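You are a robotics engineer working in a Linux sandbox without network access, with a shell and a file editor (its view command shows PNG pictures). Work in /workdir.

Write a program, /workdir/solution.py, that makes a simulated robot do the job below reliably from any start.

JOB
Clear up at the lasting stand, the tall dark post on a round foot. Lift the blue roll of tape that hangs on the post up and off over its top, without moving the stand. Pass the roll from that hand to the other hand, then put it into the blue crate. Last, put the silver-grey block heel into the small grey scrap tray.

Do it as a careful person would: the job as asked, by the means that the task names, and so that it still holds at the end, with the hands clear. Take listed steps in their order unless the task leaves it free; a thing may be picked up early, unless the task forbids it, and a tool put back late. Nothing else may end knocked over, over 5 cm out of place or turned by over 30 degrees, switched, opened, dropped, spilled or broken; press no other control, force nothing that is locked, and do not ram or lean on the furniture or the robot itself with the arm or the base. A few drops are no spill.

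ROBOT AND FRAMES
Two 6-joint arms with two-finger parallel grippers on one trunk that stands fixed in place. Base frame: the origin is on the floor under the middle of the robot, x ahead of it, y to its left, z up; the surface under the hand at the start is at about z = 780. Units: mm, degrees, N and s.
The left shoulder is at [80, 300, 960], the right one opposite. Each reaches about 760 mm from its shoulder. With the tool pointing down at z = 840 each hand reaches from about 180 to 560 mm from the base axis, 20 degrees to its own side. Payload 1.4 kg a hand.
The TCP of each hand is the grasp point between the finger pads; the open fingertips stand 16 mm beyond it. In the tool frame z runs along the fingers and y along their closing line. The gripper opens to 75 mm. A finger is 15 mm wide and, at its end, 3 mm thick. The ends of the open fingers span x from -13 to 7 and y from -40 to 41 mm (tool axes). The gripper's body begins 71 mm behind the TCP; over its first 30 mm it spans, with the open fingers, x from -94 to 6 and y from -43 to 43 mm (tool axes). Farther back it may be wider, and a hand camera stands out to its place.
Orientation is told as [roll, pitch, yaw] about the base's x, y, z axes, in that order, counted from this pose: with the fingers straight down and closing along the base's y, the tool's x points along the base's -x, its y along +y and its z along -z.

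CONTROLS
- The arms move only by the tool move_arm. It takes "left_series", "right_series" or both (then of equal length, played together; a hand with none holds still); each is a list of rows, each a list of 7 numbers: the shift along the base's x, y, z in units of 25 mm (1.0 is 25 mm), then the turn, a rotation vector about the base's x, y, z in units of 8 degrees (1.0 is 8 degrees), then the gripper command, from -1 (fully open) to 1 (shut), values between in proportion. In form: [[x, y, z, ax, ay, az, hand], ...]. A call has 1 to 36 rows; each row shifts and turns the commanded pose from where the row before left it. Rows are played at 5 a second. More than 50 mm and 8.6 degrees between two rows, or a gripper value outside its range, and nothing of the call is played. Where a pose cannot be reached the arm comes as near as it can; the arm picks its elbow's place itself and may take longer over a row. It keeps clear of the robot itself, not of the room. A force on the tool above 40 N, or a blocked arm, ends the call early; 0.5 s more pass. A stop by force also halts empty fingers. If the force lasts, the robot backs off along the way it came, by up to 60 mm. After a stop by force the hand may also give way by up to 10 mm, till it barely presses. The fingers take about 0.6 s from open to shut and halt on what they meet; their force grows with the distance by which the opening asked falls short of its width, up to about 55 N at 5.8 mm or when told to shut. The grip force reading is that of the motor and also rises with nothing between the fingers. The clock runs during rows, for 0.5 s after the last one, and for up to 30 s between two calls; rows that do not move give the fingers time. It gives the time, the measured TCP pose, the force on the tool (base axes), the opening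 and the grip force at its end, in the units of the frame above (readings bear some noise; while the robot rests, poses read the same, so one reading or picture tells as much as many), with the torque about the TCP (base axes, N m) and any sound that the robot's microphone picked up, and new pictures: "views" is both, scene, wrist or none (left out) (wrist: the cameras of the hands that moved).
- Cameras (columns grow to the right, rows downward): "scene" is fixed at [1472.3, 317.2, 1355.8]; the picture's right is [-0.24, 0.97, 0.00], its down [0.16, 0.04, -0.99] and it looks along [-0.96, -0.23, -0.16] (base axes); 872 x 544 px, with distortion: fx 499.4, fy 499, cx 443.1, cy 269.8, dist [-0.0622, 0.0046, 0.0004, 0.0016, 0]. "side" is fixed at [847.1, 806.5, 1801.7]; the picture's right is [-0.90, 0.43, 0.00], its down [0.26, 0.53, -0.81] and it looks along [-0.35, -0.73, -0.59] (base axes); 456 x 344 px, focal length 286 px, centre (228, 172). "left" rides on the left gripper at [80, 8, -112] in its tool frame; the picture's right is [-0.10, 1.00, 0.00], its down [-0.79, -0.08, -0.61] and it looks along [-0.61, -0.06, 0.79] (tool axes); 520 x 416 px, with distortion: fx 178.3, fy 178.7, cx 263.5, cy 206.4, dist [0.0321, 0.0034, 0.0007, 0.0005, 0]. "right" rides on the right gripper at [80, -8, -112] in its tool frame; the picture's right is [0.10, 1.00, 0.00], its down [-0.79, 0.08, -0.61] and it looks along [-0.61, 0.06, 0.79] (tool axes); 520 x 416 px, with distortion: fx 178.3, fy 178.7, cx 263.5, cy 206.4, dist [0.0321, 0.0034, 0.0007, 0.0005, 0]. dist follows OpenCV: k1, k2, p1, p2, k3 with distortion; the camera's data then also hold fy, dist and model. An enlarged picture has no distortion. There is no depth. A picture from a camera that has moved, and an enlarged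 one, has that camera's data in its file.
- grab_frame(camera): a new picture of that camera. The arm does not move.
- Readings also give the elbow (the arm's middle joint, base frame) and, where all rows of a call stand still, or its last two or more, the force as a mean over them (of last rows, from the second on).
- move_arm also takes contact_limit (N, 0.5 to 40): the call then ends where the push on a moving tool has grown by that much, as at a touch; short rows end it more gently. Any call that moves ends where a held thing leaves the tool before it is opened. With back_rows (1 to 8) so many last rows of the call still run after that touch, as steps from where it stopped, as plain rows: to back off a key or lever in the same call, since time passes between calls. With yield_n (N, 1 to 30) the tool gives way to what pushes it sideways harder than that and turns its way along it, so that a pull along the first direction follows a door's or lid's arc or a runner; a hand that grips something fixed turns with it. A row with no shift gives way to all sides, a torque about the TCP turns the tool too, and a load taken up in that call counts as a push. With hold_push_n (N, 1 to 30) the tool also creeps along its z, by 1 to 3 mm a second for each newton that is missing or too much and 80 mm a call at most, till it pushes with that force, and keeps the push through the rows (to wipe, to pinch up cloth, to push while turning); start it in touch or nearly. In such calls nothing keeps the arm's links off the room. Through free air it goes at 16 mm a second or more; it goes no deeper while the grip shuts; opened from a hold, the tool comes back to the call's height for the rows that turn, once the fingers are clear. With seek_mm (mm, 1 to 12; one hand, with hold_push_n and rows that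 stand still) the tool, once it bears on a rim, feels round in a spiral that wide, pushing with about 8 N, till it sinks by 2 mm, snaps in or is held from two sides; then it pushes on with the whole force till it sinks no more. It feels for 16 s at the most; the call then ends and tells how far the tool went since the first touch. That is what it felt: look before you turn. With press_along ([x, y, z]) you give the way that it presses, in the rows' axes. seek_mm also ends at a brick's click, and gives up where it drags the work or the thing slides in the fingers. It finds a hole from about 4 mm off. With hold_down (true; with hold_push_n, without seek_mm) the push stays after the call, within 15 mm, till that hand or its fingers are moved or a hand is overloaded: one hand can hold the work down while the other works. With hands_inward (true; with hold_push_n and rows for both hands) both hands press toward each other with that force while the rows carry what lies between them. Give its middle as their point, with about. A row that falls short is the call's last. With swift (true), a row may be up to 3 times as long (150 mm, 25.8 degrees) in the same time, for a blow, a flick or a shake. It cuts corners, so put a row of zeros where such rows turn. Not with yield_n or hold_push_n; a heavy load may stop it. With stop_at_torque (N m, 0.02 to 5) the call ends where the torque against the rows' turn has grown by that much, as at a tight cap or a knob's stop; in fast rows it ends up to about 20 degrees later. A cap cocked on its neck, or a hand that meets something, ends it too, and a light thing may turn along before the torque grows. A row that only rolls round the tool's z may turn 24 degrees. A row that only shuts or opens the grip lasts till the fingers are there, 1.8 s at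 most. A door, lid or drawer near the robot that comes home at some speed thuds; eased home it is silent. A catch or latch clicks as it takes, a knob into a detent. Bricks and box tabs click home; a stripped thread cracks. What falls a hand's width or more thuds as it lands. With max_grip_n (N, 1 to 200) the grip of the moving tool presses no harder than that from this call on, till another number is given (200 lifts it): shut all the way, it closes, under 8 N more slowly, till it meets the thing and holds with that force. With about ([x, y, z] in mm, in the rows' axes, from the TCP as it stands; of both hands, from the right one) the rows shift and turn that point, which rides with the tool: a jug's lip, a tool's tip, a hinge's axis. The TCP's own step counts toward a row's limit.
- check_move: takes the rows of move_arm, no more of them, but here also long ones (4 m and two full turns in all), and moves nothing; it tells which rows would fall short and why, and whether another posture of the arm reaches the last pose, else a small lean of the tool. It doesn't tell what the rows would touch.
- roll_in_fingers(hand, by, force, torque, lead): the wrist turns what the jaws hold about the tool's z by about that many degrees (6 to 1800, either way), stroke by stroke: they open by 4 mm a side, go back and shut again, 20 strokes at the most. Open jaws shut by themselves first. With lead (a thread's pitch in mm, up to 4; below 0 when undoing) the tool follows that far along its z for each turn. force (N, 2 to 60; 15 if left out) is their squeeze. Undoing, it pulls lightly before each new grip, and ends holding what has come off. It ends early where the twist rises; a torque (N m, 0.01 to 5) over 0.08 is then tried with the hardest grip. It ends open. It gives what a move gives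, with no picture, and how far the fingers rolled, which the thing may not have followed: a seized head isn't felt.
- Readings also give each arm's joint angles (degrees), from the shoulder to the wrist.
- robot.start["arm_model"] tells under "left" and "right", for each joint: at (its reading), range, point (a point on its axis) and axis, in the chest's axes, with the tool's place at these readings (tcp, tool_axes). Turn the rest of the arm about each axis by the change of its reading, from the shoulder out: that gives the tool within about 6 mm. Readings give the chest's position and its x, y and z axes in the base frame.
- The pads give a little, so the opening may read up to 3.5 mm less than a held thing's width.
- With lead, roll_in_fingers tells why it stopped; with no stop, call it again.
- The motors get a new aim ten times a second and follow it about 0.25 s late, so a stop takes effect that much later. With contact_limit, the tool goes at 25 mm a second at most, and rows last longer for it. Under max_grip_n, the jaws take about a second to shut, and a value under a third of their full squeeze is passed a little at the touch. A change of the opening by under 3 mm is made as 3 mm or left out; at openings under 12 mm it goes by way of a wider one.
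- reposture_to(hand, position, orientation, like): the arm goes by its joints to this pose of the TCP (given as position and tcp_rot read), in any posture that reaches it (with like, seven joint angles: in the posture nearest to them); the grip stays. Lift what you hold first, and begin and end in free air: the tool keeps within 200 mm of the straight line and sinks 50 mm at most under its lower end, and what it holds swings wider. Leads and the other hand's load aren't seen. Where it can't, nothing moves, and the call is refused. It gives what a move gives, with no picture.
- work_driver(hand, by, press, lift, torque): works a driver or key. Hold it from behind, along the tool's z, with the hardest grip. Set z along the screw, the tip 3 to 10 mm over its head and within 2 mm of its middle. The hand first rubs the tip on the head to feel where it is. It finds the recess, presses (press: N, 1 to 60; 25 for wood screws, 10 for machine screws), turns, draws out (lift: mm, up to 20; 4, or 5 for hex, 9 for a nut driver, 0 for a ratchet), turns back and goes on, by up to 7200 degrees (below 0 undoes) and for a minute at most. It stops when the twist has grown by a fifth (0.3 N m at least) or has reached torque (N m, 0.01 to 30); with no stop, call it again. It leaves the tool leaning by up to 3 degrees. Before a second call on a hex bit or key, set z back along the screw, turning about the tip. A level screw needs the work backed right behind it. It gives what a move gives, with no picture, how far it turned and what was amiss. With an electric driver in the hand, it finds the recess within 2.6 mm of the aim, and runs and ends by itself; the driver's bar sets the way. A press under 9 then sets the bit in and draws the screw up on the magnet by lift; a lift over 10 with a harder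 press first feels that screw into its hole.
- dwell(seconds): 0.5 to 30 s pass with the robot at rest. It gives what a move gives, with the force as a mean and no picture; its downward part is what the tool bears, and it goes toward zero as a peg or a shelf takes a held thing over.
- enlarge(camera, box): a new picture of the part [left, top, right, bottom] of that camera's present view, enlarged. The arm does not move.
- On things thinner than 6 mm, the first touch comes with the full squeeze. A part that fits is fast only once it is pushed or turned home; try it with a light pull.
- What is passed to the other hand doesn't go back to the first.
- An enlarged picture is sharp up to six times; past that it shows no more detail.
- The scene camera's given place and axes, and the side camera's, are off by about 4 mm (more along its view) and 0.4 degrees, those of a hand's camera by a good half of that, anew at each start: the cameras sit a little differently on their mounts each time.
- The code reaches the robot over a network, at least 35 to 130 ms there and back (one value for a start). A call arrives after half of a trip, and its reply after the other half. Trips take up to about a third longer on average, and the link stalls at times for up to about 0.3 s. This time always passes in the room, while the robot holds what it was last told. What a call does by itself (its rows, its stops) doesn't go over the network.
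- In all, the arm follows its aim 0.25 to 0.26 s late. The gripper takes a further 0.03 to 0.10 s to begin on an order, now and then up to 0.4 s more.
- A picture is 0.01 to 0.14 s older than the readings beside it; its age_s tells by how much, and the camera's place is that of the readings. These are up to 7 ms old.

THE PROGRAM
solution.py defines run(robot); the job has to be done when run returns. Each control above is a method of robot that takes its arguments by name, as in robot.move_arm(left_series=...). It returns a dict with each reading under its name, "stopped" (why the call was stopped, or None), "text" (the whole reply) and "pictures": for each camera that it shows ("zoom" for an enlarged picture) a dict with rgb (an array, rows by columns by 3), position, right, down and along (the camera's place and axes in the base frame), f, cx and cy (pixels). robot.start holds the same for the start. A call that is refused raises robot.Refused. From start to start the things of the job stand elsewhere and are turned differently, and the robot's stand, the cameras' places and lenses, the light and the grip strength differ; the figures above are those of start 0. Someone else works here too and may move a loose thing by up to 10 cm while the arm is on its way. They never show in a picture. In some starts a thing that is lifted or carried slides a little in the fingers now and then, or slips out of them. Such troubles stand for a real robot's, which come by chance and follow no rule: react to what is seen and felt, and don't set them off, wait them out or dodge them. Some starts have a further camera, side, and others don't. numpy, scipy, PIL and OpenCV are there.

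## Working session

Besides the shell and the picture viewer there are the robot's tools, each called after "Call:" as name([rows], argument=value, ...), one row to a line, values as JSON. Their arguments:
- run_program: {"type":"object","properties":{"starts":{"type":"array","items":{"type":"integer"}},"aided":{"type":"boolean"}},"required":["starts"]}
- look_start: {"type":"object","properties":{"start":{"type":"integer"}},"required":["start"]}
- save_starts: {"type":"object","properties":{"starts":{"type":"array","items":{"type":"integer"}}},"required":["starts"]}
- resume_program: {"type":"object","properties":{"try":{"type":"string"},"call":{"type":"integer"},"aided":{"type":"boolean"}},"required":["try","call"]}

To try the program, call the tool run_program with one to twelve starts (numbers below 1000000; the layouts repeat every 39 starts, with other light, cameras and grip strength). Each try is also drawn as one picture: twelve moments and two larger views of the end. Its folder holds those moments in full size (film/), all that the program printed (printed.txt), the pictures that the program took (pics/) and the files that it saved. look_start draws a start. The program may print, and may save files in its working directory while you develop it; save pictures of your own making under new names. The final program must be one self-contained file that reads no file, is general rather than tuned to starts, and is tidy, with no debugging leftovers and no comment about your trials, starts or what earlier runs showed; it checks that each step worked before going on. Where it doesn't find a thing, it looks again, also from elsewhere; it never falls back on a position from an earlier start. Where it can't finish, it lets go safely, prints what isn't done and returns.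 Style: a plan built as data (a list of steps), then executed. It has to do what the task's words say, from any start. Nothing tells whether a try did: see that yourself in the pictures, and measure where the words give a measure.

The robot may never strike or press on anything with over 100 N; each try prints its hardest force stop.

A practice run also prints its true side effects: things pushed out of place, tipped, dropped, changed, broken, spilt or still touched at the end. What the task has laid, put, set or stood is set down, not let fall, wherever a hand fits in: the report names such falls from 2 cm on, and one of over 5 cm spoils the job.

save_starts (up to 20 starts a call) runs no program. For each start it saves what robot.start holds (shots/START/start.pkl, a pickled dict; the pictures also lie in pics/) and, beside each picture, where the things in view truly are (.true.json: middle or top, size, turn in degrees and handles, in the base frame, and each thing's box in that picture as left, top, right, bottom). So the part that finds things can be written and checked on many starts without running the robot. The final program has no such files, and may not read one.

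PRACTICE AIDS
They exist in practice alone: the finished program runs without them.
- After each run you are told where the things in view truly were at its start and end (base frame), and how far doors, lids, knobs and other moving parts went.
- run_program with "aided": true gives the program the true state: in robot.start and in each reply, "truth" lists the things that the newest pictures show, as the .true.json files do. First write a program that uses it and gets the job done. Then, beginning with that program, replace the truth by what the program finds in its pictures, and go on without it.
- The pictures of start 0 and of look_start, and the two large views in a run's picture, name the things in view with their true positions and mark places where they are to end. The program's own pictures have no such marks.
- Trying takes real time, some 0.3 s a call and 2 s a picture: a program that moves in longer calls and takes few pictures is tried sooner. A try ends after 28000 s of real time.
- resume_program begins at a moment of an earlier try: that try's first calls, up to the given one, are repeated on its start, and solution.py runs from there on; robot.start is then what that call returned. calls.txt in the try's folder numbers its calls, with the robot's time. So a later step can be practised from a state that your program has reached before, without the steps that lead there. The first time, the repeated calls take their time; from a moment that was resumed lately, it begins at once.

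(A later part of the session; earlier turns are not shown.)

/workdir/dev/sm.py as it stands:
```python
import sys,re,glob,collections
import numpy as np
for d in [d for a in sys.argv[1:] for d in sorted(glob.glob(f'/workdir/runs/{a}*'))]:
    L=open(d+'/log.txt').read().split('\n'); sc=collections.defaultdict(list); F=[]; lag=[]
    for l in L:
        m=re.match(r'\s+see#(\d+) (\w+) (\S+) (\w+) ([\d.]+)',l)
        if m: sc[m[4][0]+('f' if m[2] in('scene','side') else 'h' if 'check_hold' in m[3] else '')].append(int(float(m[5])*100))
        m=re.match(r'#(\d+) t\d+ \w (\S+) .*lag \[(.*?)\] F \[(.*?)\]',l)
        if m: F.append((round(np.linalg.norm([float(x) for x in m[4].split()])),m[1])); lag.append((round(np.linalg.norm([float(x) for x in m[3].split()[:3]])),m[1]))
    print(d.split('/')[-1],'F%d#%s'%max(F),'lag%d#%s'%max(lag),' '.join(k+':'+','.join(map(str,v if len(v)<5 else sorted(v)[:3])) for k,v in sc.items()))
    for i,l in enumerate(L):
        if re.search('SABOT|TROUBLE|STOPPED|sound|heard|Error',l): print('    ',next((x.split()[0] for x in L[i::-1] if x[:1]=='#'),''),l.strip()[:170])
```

```bash
cd /workdir; ls; cat dev/build.sh; cd dev; python3 sm.py 015 | head -120
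```

```text
__pycache__
dev
mont.py
pics
runs
shots
solution.py
start0
summ.py
v
#!/bin/bash
cd /workdir/dev
cat p1_geom.py p2_kin.py p3_vis.py p4_things.py p5_arm.py p6_job.py > ../solution.py
if [ "$1" != final ]; then echo "MODE='$1'; WHERE='$2'" >> ../solution.py; cat hooks.py >> ../solution.py; fi
python3 -m py_compile ../solution.py && wc -l ../solution.py
015_start27 F6#9 lag14#135 Cf:65,66,72 Rf:81,83 Pf:61 C:81,67,72 R:74,81,83 Rh:81,86,92 Ph:64,65,67 Tf:31,33,35 T:63,68,74 Hf:84,83 H:73,78,84 Hh:76,76,77
     #119 TROUBLE the right arm can't reach
015_start29 F8#83 lag44#83 Cf:77,79,82 Rf:77,76 Pf:48 C:71,72,84 R:70,79,80 Rh:82,82,89 Ph:66,63,64 Tf:71,87 T:74,71,73 Hf:92,74,91,74 H:79,79,79 Hh:78,79,79
     #86 TROUBLE the left arm is held back
     #116 SABOTAGE drop heel
     #119 TROUBLE the heel has left the right hand
     #155 TROUBLE the heel has slid in the fingers
015_start30 F10#190 lag15#86 Cf:75,75,81 Rf:77,82 Pf:55 C:79,65,74 R:75,77,78 Rh:72,77,88 Ph:65,61,65 Tf:70,67 T:80,73,74 Hf:90,72,89,77 H:20,77,78 Hh:74,79,81
     #101 TROUBLE the heel isn't where it was
     #126 SABOTAGE drop heel
     #129 TROUBLE the heel has left the right hand
     #166 TROUBLE the heel has slid in the fingers
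015_start31 F6#53 lag15#85 Cf:77,78,85 Rf:85,85 Pf:54 C:74,67,90 R:83,85,91 Rh:81,86,94 Ph:65,65,65 Tf:61,82 T:80,71,73 Hf:85,80,73,63 H:61,70,73 Hh:80,62,66,62
     #114 SABOTAGE drop heel
     #117 TROUBLE the heel has left the right hand
```

```bash
cd /workdir/dev; wc -l p*.py hooks.py; cat p6_job.py
```

```text
  160 p1_geom.py
  129 p2_kin.py
  271 p3_vis.py
  244 p4_things.py
  181 p5_arm.py
  559 p6_job.py
  107 hooks.py
 1651 total
# ---------------------------------------------------------------- the robot at the bench

GAZE = unit([-0.16, 0, 1])  # the middle of what a hand's camera sees past the fingers, in the tool frame
TRUNK = [box(pose([0, 0, 860]), [100, 400, 45]), tube(pose(), 45, 900, 1600)]
UNSEEN = box(pose([1420, 0, 1000]), [1000, 2000, 1000])  # shunned till the stand and the crate are found


class Workplace:
    """The arms, the cameras and the things, with ways to find, take and put down a thing."""

    def __init__(self, robot):
        self.robot, self.rng = robot, np.random.default_rng(0)
        self.arms = {side: Arm(robot, side) for side in ("left", "right")}
        self.things = self.post, self.roll, self.crate, self.heel, self.tray = Post(), Roll(), Crate(), Heel(), Tray()
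        self.cameras = {name: Camera(picture) for name, picture in robot.start["pictures"].items()}
        self.fixed = [name for name in ("scene", "side") if name in self.cameras]
        self.bench = on_bench([550.0, 0.0])  # the middle of the work

    def obstacles(self, arm, *ignored):
        """What this arm has to keep clear of; the bench comes first."""
        found = [box(pose([1000, 0, BENCH_HEIGHT - 500]), [850, 2000, 500]), *TRUNK]
        if self.post.T is None or self.crate.T is None:
            found.append(UNSEEN)
        for other in self.arms.values():
            if other is not arm and other not in ignored:
                found.append(cluster(*other.chain.balls(other.q, hand_balls(other.width))))
        for thing in self.things:
            if thing.known and thing is not arm.load and thing not in ignored:
                found += thing.solids()
        return found

    def travel(self, arm, joints, margin=40.0):
        arm.travel(joints, self.obstacles(arm), self.rng, margin)

    def choose(self, arm, marks, joints, least, bonus=0.0):
        """The index of the best marked way to hold the tool."""
        if not (marks >= least).any():
            raise Trouble(f"the {arm.side} hand has no room")
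        ease = np.minimum(arm.chain.slack(joints).min(-1), 50) / 5 - norm(joints[:, 0] - arm.q) / 30
        return np.argmax(np.where(marks >= least, marks + bonus + ease, -np.inf))

    # ------------------------------------------------------------ seeing

    def view(self, name, middle=None, size=None):
        """A new picture; enlarged to `size` mm round a point if that is given and in view."""
        camera, arm, window = self.cameras[name], self.arms.get(name), None
        if arm:
            camera.T = arm.T @ arm.mount
        if size:
            pixel, whole = camera.project(middle), np.array([camera.width, camera.height])
            half = camera.f * size / max((middle - camera.eye) @ camera.T[:3, 2], 1) * whole / camera.height
            if camera.shows(pixel) and half[1] < camera.height / 2:
                corner = np.clip(pixel - half, 0, whole - 2 * half)
                window = [int(v) for v in (*corner, *(corner + 2 * half))]
        if window:
            view = View(self.robot.enlarge(camera=name, box=window)["pictures"]["zoom"])
        else:
            view = View(self.robot.grab_frame(camera=name)["pictures"][name])
        if arm:
            view.T = arm.T @ inv(arm.reading) @ view.T
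        return view

    def sight(self, thing, name, T, least):
        """The fit of a thing near this pose if it has the least score, else None."""
        fit = thing.refine(self.view(name, place(T), thing.size), T)
        return fit if fit.score >= least else None

    def search(self, thing, name):
        """Fits of a thing anywhere in a camera's view; a small one is checked in an enlarged picture."""
        for rough in thing.candidates(self.view(name), self.bench)[:4]:
            if rough.score > 0.6 * thing.good:
                fit = self.sight(thing, name, rough.T, thing.good) if thing.size else rough
                if fit and fit.score >= thing.good and thing.can_be(fit.T):
                    yield fit

    def spot(self, thing, name):
        """Look for a thing with one camera, first where it was. Returns the fit, or None."""
        fit = (thing.known and self.sight(thing, name, thing.T, thing.fair)) or next(self.search(thing, name), None)
        if fit:
            thing.T, thing.astray = fit.T, False
            if isinstance(thing, Container) and name in self.fixed:
                thing.stand_on_bench()
        return fit

    def look_at(self, arm, target, distances, elevations, margin=45.0, unlike=()):
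        """Bring a hand's camera to where it sees a point freely, if possible along a new ray. Returns the ray."""
        n, uniform = 1500, self.rng.uniform
        azimuth, elevation = bearing(target - arm.chain.base) + uniform(-80, 80, n), uniform(*elevations, n)
        across = heading(azimuth + 90)
        turn = rot(elevation[:, None] * across) @ axes(heading(azimuth), across) @ rot(uniform(-110, 110, (n, 1)) * Z)
        rays = turn @ GAZE
        eyes = target - rays * uniform(*distances, (n, 1))
        obstacles = self.obstacles(arm)
        marks, joints = arm.rate(pose(eyes - turn @ place(arm.mount), turn)[:, None], arm.cover(), obstacles, margin)
        line = target + (eyes - target)[:, None] * np.linspace(0.35, 1, 15)[:, None]
        hidden = np.min([distance(line).min(-1) for distance in obstacles if distance is not UNSEEN], 0)
        bonus = np.minimum(hidden, 50) + sum(30 * np.minimum(norm(rays - ray), 0.8) for ray in unlike)
        best = self.choose(arm, marks, joints, margin / 2, bonus - norm(joints[:, 0] - arm.q) / 10)
        self.travel(arm, joints[best, 0], margin)
        return rays[best]

    def find(self, thing, arm):
        """Get a close and central look at a thing with a hand's camera, searching from several places."""
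        last = [] if thing.T is None else [on_bench(place(thing.T))]
        haunts = cycle([*last, self.bench, on_bench(place(self.post.T)), place(self.crate.T)])
        rays, lead = [], thing.known
        for attempt in range(10):
            if not lead and attempt % 3 == 0:
                lead = any(self.spot(thing, name) for name in self.fixed)
            if lead:
                target, distances = place(thing.T), (220, 340)
            else:
                target, distances = next(haunts) + attempt * self.rng.uniform(-15, 15, 3) * [1, 1, 0], (330, 480)
            elevations = (35, 75) if target[2] < BENCH_HEIGHT + 250 else (0, 35)
            rays.append(self.look_at(arm, target, distances, elevations, unlike=rays[-2:]))
            fit = self.spot(thing, arm.side)
            if fit and lead and norm(place(thing.T) - target) < 70:
                return fit
            lead, thing.astray = bool(fit), not fit and thing.T is not None
        raise Trouble(f"the {thing.name} isn't found")

    def check_hold(self, arm):
        """See whether the load has slid or turned between the pads. Returns the picture."""
        thing, tool = arm.load, arm.T
        view = self.view(arm.side, place(thing.T), thing.size)

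        def fit_from(T):
            return view.fit(thing.shape, T, (8, 3, 8, 5, 10, 5), 4, tool[:3, :3])
        fit = fit_from(thing.T)
        if fit.score < 0.75:
            slid = [shifted(tool @ pose(rotation=rot(turn * Y)) @ arm.hold, -drop * Z)
                    for drop, turn in zip(*grid([0, 8, 16], [0, -14, 14]))]
            other = best_of(map(fit_from, [*slid, thing.refine(view, thing.T).T]))
            if other.score > fit.score + 0.05 and norm(place(other.T) - place(fit.T)) < 45:
                fit = other
        if fit.score >= thing.fair:
            thing.T, arm.hold = fit.T, inv(tool) @ fit.T
        return view

    def check_place(self, container, arm):
        """Look whether a container is still where it was. Returns how far it has been shifted."""
        before, cameras = place(container.T), [arm.side, *self.fixed]
        if not any(self.spot(container, name) for name in (cameras if container.size else cameras[1:] + cameras[:1])):
            raise Trouble(f"the {container.name} isn't seen")
        return place(container.T) - before

    # ------------------------------------------------------------ handling

    def grasp(self, arm, thing, grips, index, joints, leeway=30):
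        """Go to one of a thing's grips, looking again on the way, and shut the fingers."""
        def nearest_grip(near, allowed):
            tools = thing.frame @ grips.poses
            misses = distance_of_poses(near, tools)
            if misses.min() > allowed:
                raise Trouble(f"the {thing.name} isn't where it was")
            return tools[misses.argmin()]

        target, way = thing.frame @ grips.poses[index], []
        arm.set_opening(grips.opening)
        self.travel(arm, joints)
        try:
            for stations, allowed in (((65, 48, 35), leeway), ((22, 10, 0), 10)):
                way.append(arm.T)
                if not self.spot(thing, arm.side):
                    raise Trouble(f"the {thing.name} isn't seen before the hand")
                target = nearest_grip(target, allowed)
                for station in stations:
                    arm.slide(backed(target, station))
                arm.settle(backed(target, station), within=4)
            arm.set_opening(0)
            if not grips.widths[0] <= arm.width <= grips.widths[1]:
                raise Trouble(f"the fingers didn't close on the {thing.name}")
            if fit := self.sight(thing, arm.side, thing.T, thing.good):
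                thing.T = fit.T
                nearest_grip(arm.T, 20)
        except Trouble:
            arm.set_opening(grips.opening)
            for T in reversed(way):
                arm.slide(T)
            raise
        arm.load, arm.hold, arm.widths = thing, inv(arm.T) @ thing.T, grips.widths

    def let_go(self, arm, opening, way=None):
        """Open the fingers and draw them off this way, or else back along themselves."""
        arm.load, start = None, arm.T
        arm.set_opening(opening)
        for station in (14, 32, 60):
            arm.slide(backed(start, station) if way is None else shifted(start, station * way))

    def regroup(self):
        """Feel what the hands still hold; one that has lost its load is drawn back and opened."""
        for arm in self.arms.values():
            with suppress(Trouble):
                arm.send([])
            if arm.opening == 0 and not arm.load:
                with suppress(Trouble):
                    tools = np.array([shifted(backed(arm.T, back), up * Z) for back, up in ((60, 0), (45, 30), (15, 45))])
                    marks, joints = arm.rate(tools[:, None], arm.cover(), self.obstacles(arm), 20)
                    arm.slide(tools[self.choose(arm, marks, joints, 0, [10, 5, 0])])
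                arm.set_opening(OPEN)

    def rate_places(self, arm, thing, hold, rest, spots, step=10):
        """Ways to set a thing, held like this, down on one of the spots with the rotation `rest` or a turn of it."""
        k, yaw = grid(range(len(spots)), np.arange(0, 360, step))
        height = -(thing.shape.grid @ rest[2]).min()
        tools = pose(spots[k.astype(int)] + height * Z, rot(yaw[:, None] * Z) @ rest) @ inv(hold)
        obstacles = self.obstacles(arm, thing)
        hand = hand_balls(min(arm.width + 14, OPEN))
        opened, joints = arm.rate(np.stack([shifted(tools, 60 * Z), tools], 1), hand, obstacles[1:], 45)
        carried = arm.room(joints[:, 1], arm.cover(arm.width, thing, hold), obstacles[1:]).min(-1)
        over_bench = arm.room(joints[:, 1], hand[hand[:, 2] < -30], obstacles[:1]).min(-1)
        marks = np.min([opened, carried, 1.5 * over_bench], 0)
        return tools, marks, joints, -norm(spots[k.astype(int)] - spots.mean(0)) / 12

    def pick_up(self, arm, thing, container=None):
        """Take a thing from where it lies, in a way that also suits the container it is meant for."""
        for grips in thing.grips():
            tools = thing.frame @ grips.poses
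            marks, joints = arm.rate(np.stack([backed(tools, 80), tools, shifted(tools, 50 * Z)], 1),
                                     hand_balls(grips.opening), self.obstacles(arm, thing))
            if container:
                likely, marks = np.argsort(-marks)[:16], np.minimum(marks, 40) - 100
                for k in likely:
                    later = [self.rate_places(arm, thing, inv(tools[k]) @ thing.T, rest, container.spots(), 20)[1].max()
                             for rest in thing.rests()]
                    marks[k] = min(marks[k] + 100, max(later[0], min(later[-1], 1), -3))
            if marks.max() > -4:
                break
        index = self.choose(arm, marks, joints, -4)
        self.grasp(arm, thing, grips, index, joints[index, 0])
        rest, hold, width = place(thing.T), arm.hold, arm.width
        arm.slide(shifted(arm.T, 45 * Z))
        self.check_hold(arm)
        if norm(place(arm.hold) - place(hold)) > 10 or arm.width < width - 2:
            arm.lower_till_borne((place(thing.T) - rest)[2])
            self.let_go(arm, grips.opening, Z)
            raise Trouble(f"the {thing.name} has slid in the fingers")

    def set_down(self, arm, spots, container=None):
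        """Set the load down on one of the spots, let go of it and draw back."""
        thing = arm.load
        self.check_hold(arm)
        options = []
        for rest, lean in product(thing.rests(), (0, 8, -8, 16, -16)):
            rest = rot(lean * unit(np.cross(Z, arm.T[:3, 2]))) @ rest
            tools, marks, joints, bonus = self.rate_places(arm, thing, arm.hold, rest, spots)
            options.append((tools, marks, joints, bonus - 5 * len(options)))
            if marks.max() >= 10:
                break
        tools, marks, joints, bonus = map(np.concatenate, zip(*options))
        best = self.choose(arm, marks, joints, 2, bonus)
        goal = tools[best] @ arm.hold
        self.travel(arm, joints[best, 0])
        self.check_hold(arm)
        if distance_of_poses(tools[best], goal @ inv(arm.hold)) > 10:
            raise Trouble(f"the {thing.name} has slid in the fingers")
        shift = self.check_place(container, arm) if container else np.zeros(3)
        if norm(shift) > 25:
            raise Trouble(f"the {container.name} isn't where it was")
        target = shifted(goal, shift) @ inv(arm.hold)
        for height in (42, 28, 18):
            arm.slide(shifted(target, height * Z), pace=5)
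        arm.lower_till_borne((place(arm.T) - place(target))[2])
        self.let_go(arm, np.clip(arm.width + 14, 40, OPEN), Z)


# ---------------------------------------------------------------- the job's steps

class Job(Workplace):
    """Each step can be begun anew from wherever a trouble has left things."""

    LIFT = ((6, 0), (22, 0), (45, 6), (PIN_HEIGHT + 45, 15))  # the roll's heights over the cap, and its tilts there

    def __init__(self, robot):
        super().__init__(robot)
        self.giver = self.taker = None
        self.anchors, self.passed = {}, False

    def raise_hands(self):
        for arm in self.arms.values():
            if place(arm.T)[2] < BENCH_HEIGHT + 200:
                outward = heading(bearing(place(arm.T) - arm.chain.base) + 90)
                high = on_bench(place(arm.T)) + 260 * Z
                arm.slide(pose(high, rot(-28 * outward) @ axes(-Z, arm.T[:3, 1])), pace=15)
            arm.slide(arm.chain.forward(FOLDED), pace=20)

    def anchor(self, thing, name):
        """Note where a thing is, and how surely. A container stands level on the bench."""
        shift, lean = (7, 1.0) if name in self.fixed else (40, 5.0)
        if isinstance(thing, Container):
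            thing.stand_on_bench()
            self.anchors[thing] = Anchor(thing.T, np.array([shift, shift, 5, 0.2, 0.2, 0.2]))
        else:
            self.anchors[thing] = Anchor(thing.T, np.array([shift] * 3 + [lean] * 3))

    def survey_with(self, name):
        if self.crate.T is None and self.spot(self.crate, name):
            self.anchor(self.crate, name)
        for roll in self.search(self.roll, name) if self.post.T is None else ():
            if Roll.hangs(roll.T) and self.sight(self.post, name, Post.under(roll.T), Post.good):
                self.roll.T, self.post.T = roll.T, Post.under(roll.T)
                self.anchor(self.roll, name)
                break
        return self.crate.T is not None and self.post.T is not None

    def survey(self):
        if not any(self.survey_with(name) for name in self.fixed):
            for height, y, side in ((400, -300, "right"), (120, 300, "left"), (400, 300, "left"), (120, -300, "right")):
                target = self.bench + [0, y, height] + self.rng.uniform(-60, 60, 3)
                self.look_at(self.arms[side], target, (350, 650), (-10, 50))
                found = self.survey_with(side)
                self.travel(self.arms[side], FOLDED)
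                if found:
                    break
            else:
                raise Trouble("the crate, or the roll on its post, isn't found")
        self.bench = on_bench((place(self.post.T) + place(self.crate.T)) / 2)
        sides = ("right", "left") if place(self.post.T)[1] < place(self.crate.T)[1] else ("left", "right")
        self.giver, self.taker = (self.arms[side] for side in sides)

    def calibrate(self, role, name, looks):
        """Let an arm learn its errors by looking at a thing from some directions."""
        arm, thing, rays = getattr(self, role), getattr(self, name), []
        where = ((380, 600), (25, 80)) if thing is self.crate else ((260, 360), (-5, 35))
        for _ in range(looks + 3):
            rays.append(self.look_at(arm, place(self.anchors[thing].T), *where, margin=70, unlike=rays[-1:]))
            for camera in self.fixed[:1] if thing is self.crate else ():
                if self.spot(thing, camera) and norm(place(thing.T) - place(self.anchors[thing].T)) > 25:
                    self.anchor(thing, camera)
            fit = self.spot(thing, arm.side)
            if fit and norm(place(fit.T) - place(self.anchors[thing].T)) < 80:
                thing.T = arm.learn(self.anchors[thing], fit)
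                looks -= 1
                if not looks:
                    return
        raise Trouble(f"the {arm.side} hand doesn't see the {thing.name}")

    def fold(self, role):
        self.travel(getattr(self, role), FOLDED)

    def over_post(self, hold, turn, height, tilt):
        """Tool poses that hold the roll, level and turned like this, round the post's axis; the hand's side dips."""
        fingers = (turn @ inv(hold)[..., :3, :3])[..., 2]
        return pose(place(self.post.T) + height * Z, rot(tilt * unit(np.cross(fingers, Z))) @ turn) @ inv(hold)

    def place_post(self):
        """The roll shows where the post is as long as it hangs as it did at first."""
        if Roll.hangs(self.roll.T):
            self.post.T = Post.under(self.roll.T)

    def take_hanging_roll(self):
        arm, roll = self.giver, self.roll
        roll.T = pose(place(roll.T), tilt_to(upward(roll.T)))
        self.place_post()
        grips = roll.by_faces()
        hanging = roll.T @ grips.poses
        lifted = [self.over_post(inv(grips.poses), np.eye(3), *stage) for stage in ((-8, 0), *self.LIFT[1::2])]
        marks, joints = arm.rate(np.stack([backed(hanging, 90), hanging, *lifted], 1),
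                                 hand_balls(grips.opening), self.obstacles(arm, roll))
        index = self.choose(arm, marks, joints, 0)
        self.grasp(arm, roll, grips, index, joints[index, 0])
        self.place_post()

    def centre_on_post(self):
        """See how the roll sits in the fingers, and how far to the side the post is."""
        view, post = self.check_hold(self.giver), self.post
        fit = post.refine(view, post.T)
        if fit.score >= post.good:
            side = unit(np.cross(Z, place(post.T) - view.eye))
            post.T = shifted(post.T, side * np.clip((place(fit.T) - place(post.T)) @ side, -6, 6))

    def slide_on_post(self, target, pace):
        """Move the roll; if the post holds it back sideways, give way and reckon with the post lying that way."""
        arm = self.giver
        arm.slide(target, pace)
        lag = gap(arm.reading, arm.aim)[:3] * [1, 1, 0]
        if norm(lag) > 10:
            self.post.T = shifted(self.post.T, -2 * lag)
            arm.send(glide(arm.aim, shifted(arm.aim, -lag)))
            raise Trouble("the roll catches on the post")

    def unthread(self):
        """Swing the roll level about its high side, then lift it over the cap and the pin."""
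        arm, roll, post = self.giver, self.roll, self.post
        self.centre_on_post()
        tilt, first = rotvec(tilt_to(upward(roll.T))), place(roll.T) - place(post.T)
        last = np.array([0, 0, max(first[2], -8)])
        for share in (0.15, 0.35, 0.55, 0.78, 1.0):
            rise = 1 - np.sinc(norm(tilt) * (1 - share) / 180) * (1 - share) / np.sinc(norm(tilt) / 180)
            middle = place(post.T) + first + (last - first) * [share, share, rise]
            self.slide_on_post(pose(middle, rot(tilt * (1 - share)) @ levelled(roll.T)[:3, :3]) @ inv(arm.hold), 5)
            if share in (0.55, 1.0):
                self.centre_on_post()
        turn = levelled(roll.T)[:3, :3]
        for height, dip in self.LIFT:
            if height > last[2]:
                self.slide_on_post(self.over_post(arm.hold, turn, height, dip), 7)

    def lift_off(self):
        """Get the roll into the first hand and clear of the post, wherever it is by now."""
        arm, roll = self.giver, self.roll
        if not arm.load:
            if not roll.known or not self.post.threads(roll):
                self.find(roll, arm)
            if self.post.threads(roll):
                self.take_hanging_roll()
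            else:
                self.pick_up(arm, roll)
        if self.post.threads(roll):
            self.unthread()
        self.check_hold(arm)
        if self.post.threads(roll):
            raise Trouble("the roll is still round the post")

    def crate_grips(self):
        """Grips on the roll that lean so that the second hand can lay it in the crate."""
        kinds = [self.roll.by_wall([pitch], [side]) for pitch in (20, 28, 35, 42, 47) for side in (1, -1)]
        marks = [self.rate_places(self.taker, self.roll, inv(kind.poses[0]), np.eye(3), self.crate.spots(), 20)[1].max()
                 for kind in kinds]
        fitting = [kind.poses for kind, mark in zip(kinds, marks) if mark >= min(25, max(marks) - 5)]
        return kinds[0]._replace(poses=np.concatenate(fitting))

    def off_giver(self, grips):
        """Those of the grips that keep off the first hand."""
        first, second = hand_balls(55), hand_balls(grips.opening)
        distance = cluster(apply(inv(self.giver.hold), first[:, :3]), first[:, 3])
        apart = np.min([(distance(apply(backed(grips.poses, back), second[:, :3])) - second[:, 3]).min(-1)
                        for back in (0, 40, 80)], 0)
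        return grips._replace(poses=grips.poses[apart >= min(20, apart.max() - 3)])

    def meeting_place(self, grips):
        """Joints for the first arm that offer the roll, low over the bench and level if that can be."""
        giver, taker, n = self.giver, self.taker, 4000
        low, high = self.bench + [-150, -220, 110], self.bench + [40, 220, 350]
        turns = rot(self.rng.normal(0, 1, (n, 3)) * self.rng.choice([0, 15, 90], (n, 1)))
        rolls = pose(self.rng.uniform(low, high, (n, 3)),
                     turns @ rot(self.rng.uniform(-180, 180, (n, 1)) * Z) @ levelled(self.roll.T)[:3, :3])
        for scatter in (1.0, 0.6, 0.3, 0.0):
            marks, offering = giver.rate((rolls @ inv(giver.hold))[:, None], giver.cover(), self.obstacles(giver, taker))
            which = self.rng.choice(np.argsort(-marks)[:max((marks > 5).sum(), 1)], 3000)
            rolls, marks, offering = rolls[which], marks[which], offering[which]
            tools = rolls @ grips.poses[self.rng.integers(len(grips.poses), size=len(which))]
            taking, joints = taker.rate(np.stack([backed(tools, 80), tools], 1), hand_balls(grips.opening),
                                        self.obstacles(taker, giver, self.roll))
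            between = taker.room(joints[:, 1], hand_balls(grips.opening),
                                 [cluster(*giver.chain.balls(offering[:, 0], hand_balls(55)))]).min(-1)
            marks = np.min([marks, taking, between + 20], 0)
            bonus = -norm((place(rolls) - self.bench) * [1, 0.5, 1]) / 20 - 20 * norm(rolls[:, :2, 2])
            if not scatter:
                return offering[self.choose(giver, marks, offering, 10, bonus), 0]
            parents = rolls[np.argsort(-marks - bonus)[:20]].repeat(20, 0)
            rolls = moved(parents, scatter * self.rng.normal(0, [25, 25, 25, 6, 6, 12], (len(parents), 6)))
            rolls[:, :3, 3] = np.clip(place(rolls), low, high)

    def offer_and_take(self):
        giver, taker, roll = self.giver, self.taker, self.roll
        grips = self.crate_grips()
        self.travel(giver, self.meeting_place(self.off_giver(grips)))
        self.check_hold(giver)
        grips = self.off_giver(grips)
        tools = roll.T @ grips.poses
        marks, joints = taker.rate(np.stack([backed(tools, 80), tools], 1), hand_balls(grips.opening),
                                   self.obstacles(taker, roll))
        index = self.choose(taker, marks, joints, 3)
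        self.grasp(taker, roll, grips, index, joints[index, 0], leeway=48)

    def hand_over(self):
        """Pass the roll; from then on it is the second hand's, even if it has to be picked up again."""
        if self.passed:
            return
        if not self.taker.load:
            if norm(self.taker.q - FOLDED) > 15:
                self.fold("taker")
            if not self.giver.load:
                self.lift_off()
            self.offer_and_take()
        self.passed = True
        self.let_go(self.giver, 55)
        self.taker.send([])

    def find_tray(self):
        """Find the tray, and let the first arm learn the bench's height and level from it."""
        fit = self.find(self.tray, self.giver)
        self.anchor(self.tray, self.giver.side)
        self.tray.T = self.giver.learn(self.anchors[self.tray], fit)

    def put_into(self, role, name, container_name):
        arm, thing, container = (getattr(self, key) for key in (role, name, container_name))
        if not arm.load:
            self.find(thing, arm)
            if container.holds(thing):
                self.check_place(container, arm)
        if arm.load or not container.holds(thing):
            if not arm.load:
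                self.pick_up(arm, thing, container)
            self.set_down(arm, container.spots(), container)
            if not self.spot(thing, arm.side):
                self.find(thing, arm)
            self.check_place(container, arm)
        if not container.holds(thing):
            raise Trouble(f"the {thing.name} isn't in the {container.name}")

    def put_aside(self, arm):
        """Set down what a hand holds: back on the post if it is still round it, else on a free spot."""
        if arm.load is self.roll and self.post.threads(self.roll):
            arm.lower_till_borne(max((place(self.roll.T) - place(self.anchors[self.roll].T))[2], 0))
            self.let_go(arm, 55)
        elif arm.load:
            for thing in (self.tray, self.heel):
                if not thing.known:
                    any(self.spot(thing, name) for name in self.fixed)
            x, y = grid([-120, -60, 0], np.arange(-300, 301, 50))
            self.set_down(arm, self.bench + np.column_stack([x, y, 0 * x]))


Step = namedtuple("Step", "text action arguments")

PLAN = [
    Step("raise the hands", Job.raise_hands, ()),
    Step("find the stand, the roll and the crate", Job.survey, ()),
    Step("check the second arm by the crate", Job.calibrate, ("taker", "crate", 2)),
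    Step("draw the second hand back", Job.fold, ("taker",)),
    Step("check the first arm by the crate", Job.calibrate, ("giver", "crate", 1)),
    Step("check the first arm by the roll", Job.calibrate, ("giver", "roll", 2)),
    Step("lift the roll off the post", Job.lift_off, ()),
    Step("pass the roll to the other hand", Job.hand_over, ()),
    Step("draw the first hand back", Job.fold, ("giver",)),
    Step("put the roll into the crate", Job.put_into, ("taker", "roll", "crate")),
    Step("take the second hand clear", Job.fold, ("taker",)),
    Step("find the tray", Job.find_tray, ()),
    Step("put the heel into the tray", Job.put_into, ("giver", "heel", "tray")),
    Step("take the first hand clear", Job.fold, ("giver",)),
]
TRIES = 8


def carry_out(job, step, tries=TRIES):
    """Try a step till it works. Returns whether it did."""
    for _ in range(tries):
        try:
            step.action(job, *step.arguments)
            return True
        except (Trouble, job.robot.Refused) as trouble:
            print(f"{step.text}: {trouble}")
            with suppress(Trouble, job.robot.Refused):
                job.regroup()
    return False


def run(robot):
    job = Job(robot)
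    for index, step in enumerate(PLAN):
        if not carry_out(job, step):
            for arm in job.arms.values():
                carry_out(job, Step(f"free the {arm.side} hand", Job.put_aside, (arm,)), 3)
                carry_out(job, Step(f"take the {arm.side} hand clear", Job.travel, (arm, FOLDED)), 2)
            print("Not done:", "; ".join(left.text for left in PLAN[index:]))
            return
    print("Done: the roll is in the crate and the heel in the tray.")
```

```bash
cd /workdir/dev; cat p5_arm.py; cat hooks.py; cat sm.py
```

```text
# ---------------------------------------------------------------- moving an arm

ROW_UNITS = np.array([25.0, 25.0, 25.0, 8.0, 8.0, 8.0])
MAX_ROWS = 36
FOLDED = np.array([0.0, -25.0, 120.0, 50.0, 90.0, 0.0])  # high and close to the shoulder
JOINT_DOUBT = 1.2  # how far off a joint's reading tends to be

Anchor = namedtuple("Anchor", "T doubt")  # a pose and how far off it may be, per axis


class Trouble(Exception):
    """Something didn't go as meant; the step has to be begun anew."""


class Arm:
    """One arm. Its joints read a little wrong; it learns by how much from what its camera sees."""

    def __init__(self, robot, side):
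        self.robot, self.side = robot, side
        self.chain = Chain(robot.start, side)
        self.offset, self.sightings = np.zeros(6), []
        self.read(robot.start)
        self.aim, self.opening = self.reading, OPEN
        self.load = self.hold = self.widths = None  # the thing in the fingers, its pose there, its widths
        self.mount = inv(self.reading) @ Camera(robot.start["pictures"][side]).T

    def read(self, reply):
        def value(name):
            return np.array(reply[f"{self.side}_{name}"], float)
        turn = Rotation.from_euler("xyz", value("tcp_rot"), degrees=True).as_matrix()
        self.reading = pose(value("position"), turn @ TOOL_DOWN)
        self.joints = self.chain.inverse(self.reading, value("joint angles")[JOINTS])[0]
        self.width, self.force = float(value("gripper_width")), value("ft_force")

    @property
    def q(self):
        return self.joints + self.offset

    @property
    def T(self):
        return self.chain.forward(self.q)

    def learn(self, anchor, fit):
        """Take in that the camera saw a thing whose true pose is roughly known. Returns its pose as now reckoned."""
        blur = np.linalg.inv(fit.info + 1e-3 * np.eye(6)) + np.diag([2.0] * 3 + [0.6] * 3) ** 2
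        in_tool = inv(self.T) @ fit.T
        self.sightings.append((anchor, self.joints, in_tool, np.linalg.inv(np.linalg.cholesky(blur))))
        anchors = {id(sighting[0]): sighting[0] for sighting in self.sightings}

        def misfit(x):
            errors = dict(zip(anchors, x[6:].reshape(-1, 6)))
            parts = [x[:6] / JOINT_DOUBT] + [errors[key] / anchors[key].doubt for key in anchors]
            for known, joints, seen, weight in self.sightings:
                T, truth = self.chain.forward(joints + x[:6]) @ seen, moved(known.T, errors[id(known)])
                lean = np.cross(truth[:3, 2], T[:3, 2]) * np.sign(truth[:3, 2] @ T[:3, 2])
                parts.append(weight @ np.concatenate([place(T) - place(truth), np.degrees(lean)]))
            return np.concatenate(parts)
        self.offset = least_squares(misfit, np.zeros(6 + 6 * len(anchors)), loss="soft_l1", f_scale=2).x[:6]
        return self.T @ in_tool

    def cover(self, opening=None, load=None, hold=None):
        """Balls in the tool frame that cover the hand and its load, as it is or as given."""
        if opening is None:
            opening, load, hold = self.width, self.load, self.hold
        carried = [np.column_stack([apply(hold, load.balls[:, :3]), load.balls[:, 3]])] if load else []
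        return np.concatenate([hand_balls(opening), *carried])

    def room(self, q, cover, obstacles):
        """The gap between each ball of the arm and each obstacle."""
        centres, radii = self.chain.balls(q, cover)
        return np.stack([distance(centres) - radii for distance in obstacles], -1).reshape(*q.shape[:-1], -1)

    def rate(self, poses, cover, obstacles, enough=40.0):
        """Marks for rows of poses: the least gap in mm, less where joints near their limits. Also the joints."""
        marks, joints = np.full(len(poses), float(enough)), np.zeros(poses.shape[:2] + (6,))
        alive = np.arange(len(poses))
        for k in range(poses.shape[1]):
            q, slack = self.chain.inverse(poses[alive, k], joints[alive, k - 1] if k else None)
            reached = slack >= 4
            marks[alive[~reached]] = -np.inf
            alive, q, slack = alive[reached], q[reached], slack[reached]
            if not len(alive):
                break
            joints[alive, k] = q
            marks[alive] = np.min([marks[alive], slack, self.room(q, cover, obstacles).min(-1)], 0)
        return marks, joints

    def send(self, poses, rest=2):
        """Command poses in the frame of the readings, then rest for some rows."""
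        poses = [self.aim, *poses]
        poses = np.array(poses + poses[-1:] * rest)
        for first in range(0, len(poses) - 1, MAX_ROWS):
            part = poses[first:first + MAX_ROWS + 1]
            rows = [[*map(float, step), 1 - 2 * self.opening / OPEN] for step in gap(part[:-1], part[1:]) / ROW_UNITS]
            reply = self.robot.move_arm(**{f"{self.side}_series": rows})
            why = reply["stopped"] or next((key for key in reply if "out of reach" in key), None)
            self.read(self.robot.dwell(seconds=1.0) if why else reply)
            self.aim = self.reading if why else part[-1]
            self.feel_load()
            if why:
                raise Trouble(f"the {self.side} arm stopped: {why}")

    def feel_load(self):
        """Carry the load's pose along, and notice if the fingers have lost it."""
        thing = self.load
        if thing:
            thing.T = self.T @ self.hold
            if self.width < self.widths[0]:
                self.load, thing.astray = None, True
                raise Trouble(f"the {thing.name} has left the {self.side} hand")

    def set_opening(self, opening):
        self.opening = opening
        self.send([], rest=5)

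    def slide(self, target, pace=10.0):
        """Go straight to a pose; the command leads the tool by as much as it does now."""
        lag = gap(self.reading, self.aim)
        if norm(lag[:3]) > 35:
            self.send(glide(self.aim, self.reading))
            raise Trouble(f"the {self.side} arm is held back")
        q, slack = self.chain.inverse(glide(self.T, target, pace, pace / 3), self.q)
        if np.isinf(slack).any():
            raise Trouble(f"the {self.side} arm can't reach")
        self.send(moved(self.chain.forward(q - self.offset), lag))

    def settle(self, target, within):
        """Make up for the joints' friction till the tool is so many mm from a pose."""
        for _ in range(3):
            miss = gap(self.T, target)
            if norm(miss * [1, 1, 1, 1.5, 1.5, 1.5]) > within:
                self.slide(moved(self.T, 0.8 * miss))

    def lower_till_borne(self, expected):
        """Go on down in short steps till the load rests on something, about `expected` mm below."""
        top, stalls = place(self.T)[2], 0
        while stalls < 2 and top - place(self.T)[2] < expected + 25:
            before = place(self.T)[2]
            self.send([shifted(self.aim, -4 * Z)], rest=1)
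            stalls = stalls + 1 if before - place(self.T)[2] < 1.5 else 0
            if top - place(self.T)[2] < expected - 12 and gap(self.reading, self.aim)[2] > -22:
                stalls = 0
        sunk = top - place(self.T)[2]
        self.send([shifted(self.aim, 7 * Z)], rest=1)
        return sunk

    def travel(self, goal, obstacles, rng, margin=40.0):
        """Go to these joints along a curve that keeps clear of the obstacles."""
        start, cover = self.q, self.cover()
        least = np.minimum(self.room(np.array([start, goal]), cover, obstacles).min(0) - 4, margin / 2)

        def curve(handles, count):
            t = np.linspace(0, 1, count)[:, None]
            first, second = handles[..., None, 0, :], handles[..., None, 1, :]
            return (1 - t) ** 3 * start + 3 * t * (1 - t) * ((1 - t) * first + t * second) + t ** 3 * goal

        def cost(handles):
            q = curve(handles, 28)
            room = self.room(q, cover, obstacles)
            tight = np.maximum(margin - room, 0).max(-1) ** 2 / 10 + 300 * np.maximum(least + 1 - room, 0).max(-1)
            return tight.mean(-1) + norm(np.diff(q, axis=-2) * [2, 2, 2, 1, 1, 0.3]).sum(-1) / 5

        straight = start + np.outer([1 / 3, 2 / 3], goal - start)
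        for scatter in (20, 40, 60):
            elite, spread = straight[None], np.full((2, 6), scatter)
            for _ in range(8):
                trials = np.concatenate([elite, rng.normal(elite.mean(0), spread, (40, 2, 6))])
                trials = np.clip(trials, self.chain.low + 4, self.chain.high - 4)
                elite = trials[np.argsort(cost(trials))[:6]]
                spread = 0.4 * spread + 0.7 * elite.std(0)
            q = curve(elite[0], 200)
            if (self.room(q, cover, obstacles) >= least).all():
                poses = self.chain.forward(q - self.offset)
                run = np.cumsum(norm(gap(poses[:-1], poses[1:]) / [22, 22, 22, 5, 5, 5]))
                count = int(run[-1]) + 5
                speeds = np.minimum(np.minimum(np.arange(1, count + 1) / 3, np.arange(count, 0, -1) / 5), 1)
                rows = np.searchsorted(run, run[-1] * np.cumsum(speeds) / speeds.sum() - 1e-9)
                return self.send(poses[rows + 1], rest=2)
        raise Trouble(f"the {self.side} arm finds no free way")




# ================= dev hooks
import pickle, traceback, time, sys
np.set_printoptions(precision=1,suppress=True,linewidth=200)
_F=open('log.txt','w'); _L=[]; _N=[0]; _J=[]
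def log(*a): print(*a,file=_F,flush=True)
def _caller(k=2):
    f=sys._getframe(k); n=[]
    while f and len(n)<3:
        if f.f_code.co_name not in('w','<genexpr>','<lambda>','<listcomp>'): n.append(f.f_code.co_name)
        f=f.f_back
    return '<'.join(n)
class _R:
    def __init__(s,r): s._r=r; s.start=r.start; s.Refused=r.Refused; s.n=0; s.last=r.start; s.truth={t['name']:t for t in r.start.get('truth',[])}
    def __getattr__(s,k):
        def f(**kw):
            r=getattr(s._r,k)(**kw); s.n+=1
            if 'time_s' in r: s.last=r
            for t in r.get('truth',[]): s.truth[t['name']]=t
            if r.get('stopped'): log('   STOPPED',r['stopped'])
            for key in r:
                if 'sound' in key or 'heard' in key or 'hand ' in key: log('   ',key,r[key])
            return r
        return f
_send=Arm.send
def w(s,poses,rest=2,**o):
    try: return _send(s,poses,rest,**o)
    finally:
        qa=s.chain.inverse(s.aim,s.joints)[0]; _J.append((s.side,qa,s.joints,s.force,_caller()))
        log('#%d t%.0f'%(s.robot.n,s.robot.last['time_s']),s.side[0],_caller(),len(poses),place(s.T),'lag',gap(s.reading,s.aim),'F',s.force,'w',s.width)
Arm.send=w
_learn=Arm.learn
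def w(s,*a):
    r=_learn(s,*a); log('  offset',s.side,s.offset); return r
Arm.learn=w
_view=Workplace.view
def w(s,name,*a):
    v=_view(s,name,*a); v.name=name; v.n=s.robot.n; v.fits=[]; v.who=_caller(); v.truth=dict(s.robot.truth); _flush(); _L.append(v); return v
Workplace.view=w
_fit=View.fit
def w(v,shape,T,*a):
    f=_fit(v,shape,T,*a)
    if hasattr(v,'fits'): v.fits.append((shape,T,f))
    return f
View.fit=w
_names={id(v):k for k,v in list(globals().items()) if isinstance(v,Shape)}
_P=[]
def _flush():
    while _L:
        v=_L.pop(); img=v.rgb[...,::-1].copy(); tag=''; rec={}
        for sh in {id(f[0]):f[0] for f in v.fits if f[0] is not TAPE}.values():
            _,T,f=max([f for f in v.fits if f[0] is sh],key=lambda f:f[2].score); nm=_names[id(sh)]; tag+='_'+nm; rec[nm]=([g for g in v.fits if g[0] is sh][0][1],f.T,f.score)
            P,_,_,d,_=v.match(sh,f.T,1)
            for u,k in zip(v.project(P),d): cv2.circle(img,(int(u[0]*16),int(u[1]*16)),14,(0,255,255) if k<1.6 else (0,0,255),-1,cv2.LINE_AA,4)
            log('  see#%d'%v.n,v.name,v.who,nm,'%.2f'%f.score,place(f.T),'n',f.T[:3,2].round(2).tolist(),'d',gap([g for g in v.fits if g[0] is sh][0][1],f.T))
            cv2.putText(img,'%d %s %s %.2f'%(v.n,v.name,nm,f.score),(4,16*len(rec)),0,.5,(0,255,0),1)
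        cv2.imwrite('o%03d%s.jpg'%(v.n,tag),img)
        _P.append(dict(n=v.n,name=v.name,who=v.who,rgb=v.rgb,T=v.T,K=v.K,dist=v.dist,f=v.f,fits=rec,truth=v.truth))
_send2=Arm.send
def w(s,*a,**k): _flush(); return _send2(s,*a,**k)
Arm.send=w
_init=Trouble.__init__
def w(s,m): _flush(); log('TROUBLE',m); _init(s,m)
Trouble.__init__=w
_run=run
def run(robot):
    t=time.process_time()
    try: _run(_R(robot))
    except Exception: print(traceback.format_exc()[-700:]); log(traceback.format_exc())
    _flush(); log('cpu',time.process_time()-t); pickle.dump((_P,_J),open('log.pkl','wb'))
# ---- sabotage
_done=set()
def _once(k):
    if k in _done: return False
    _done.add(k); return True
def _drop(arm,step=None):
    if step is not None: arm.slide(moved(arm.T,step))
    th=arm.load; arm.load=None; log('SABOTAGE drop',th.name); arm.set_opening(OPEN); arm.send([],rest=5)
    arm.send(glide(arm.aim,backed(arm.aim,0 if step is None else 45))); arm.load=th; arm.set_opening(0)
def _seed(job): return np.random.default_rng(int(abs(job.robot.start['pictures']['scene']['position'][0])*10))
if MODE=='topple':
    _sd=Workplace.set_down
    def w(s,arm,*a):
        if arm.load is s.heel and _once('h'):
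            ax=unit(np.cross(arm.T[:3,1],Z)); arm.slide(moved(arm.T,[-10,0,5,*(rotvec(rot(ax*_seed(s).choice([-40,40]))))])); _drop(arm,[0,0,-22,0,0,0])
        return _sd(s,arm,*a)
    Workplace.set_down=w
if MODE=='rolldrop':
    _sp=Job.slide_on_post; _co=Job.check_hold; _n=[0]
    def w(s,*a):
        _sp(s,*a); _n[0]+=1
        if _n[0]==s.when: _drop(s.giver)
    Job.slide_on_post=w
    def w(s,arm):
        who=sys._getframe(1).f_code.co_name
        if not hasattr(s,'when'): s.when=_seed(s).choice([2,4,6,7]); s.kind=WHERE or _seed(s).choice(['give','take','crate']); log('SABOTAGE plan',s.when,s.kind)
        if arm.load is s.roll:
            if who=='offer_and_take' and s.kind=='give' and _once('r'): _drop(arm)
            if who=='set_down' and s.kind=='take' and _once('r'): _drop(arm)
            if who=='set_down' and s.kind=='crate' and not _once('c') and _once('r'): _drop(arm)
        return _co(s,arm)
    Job.check_hold=w
if MODE=='nofixed':
    _i=Workplace.__init__
    def w(s,r): _i(s,r); s.fixed=[]
    Workplace.__init__=w
import sys,re,glob,collections
import numpy as np
for d in [d for a in sys.argv[1:] for d in sorted(glob.glob(f'/workdir/runs/{a}*'))]:
    L=open(d+'/log.txt').read().split('\n'); sc=collections.defaultdict(list); F=[]; lag=[]
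    for l in L:
        m=re.match(r'\s+see#(\d+) (\w+) (\S+) (\w+) ([\d.]+)',l)
        if m: sc[m[4][0]+('f' if m[2] in('scene','side') else 'h' if 'check_hold' in m[3] else '')].append(int(float(m[5])*100))
        m=re.match(r'#(\d+) t\d+ \w (\S+) .*lag \[(.*?)\] F \[(.*?)\]',l)
        if m: F.append((round(np.linalg.norm([float(x) for x in m[4].split()])),m[1])); lag.append((round(np.linalg.norm([float(x) for x in m[3].split()[:3]])),m[1]))
    print(d.split('/')[-1],'F%d#%s'%max(F),'lag%d#%s'%max(lag),' '.join(k+':'+','.join(map(str,v if len(v)<5 else sorted(v)[:3])) for k,v in sc.items()))
    for i,l in enumerate(L):
        if re.search('SABOT|TROUBLE|STOPPED|sound|heard|Error',l): print('    ',next((x.split()[0] for x in L[i::-1] if x[:1]=='#'),''),l.strip()[:170])
```

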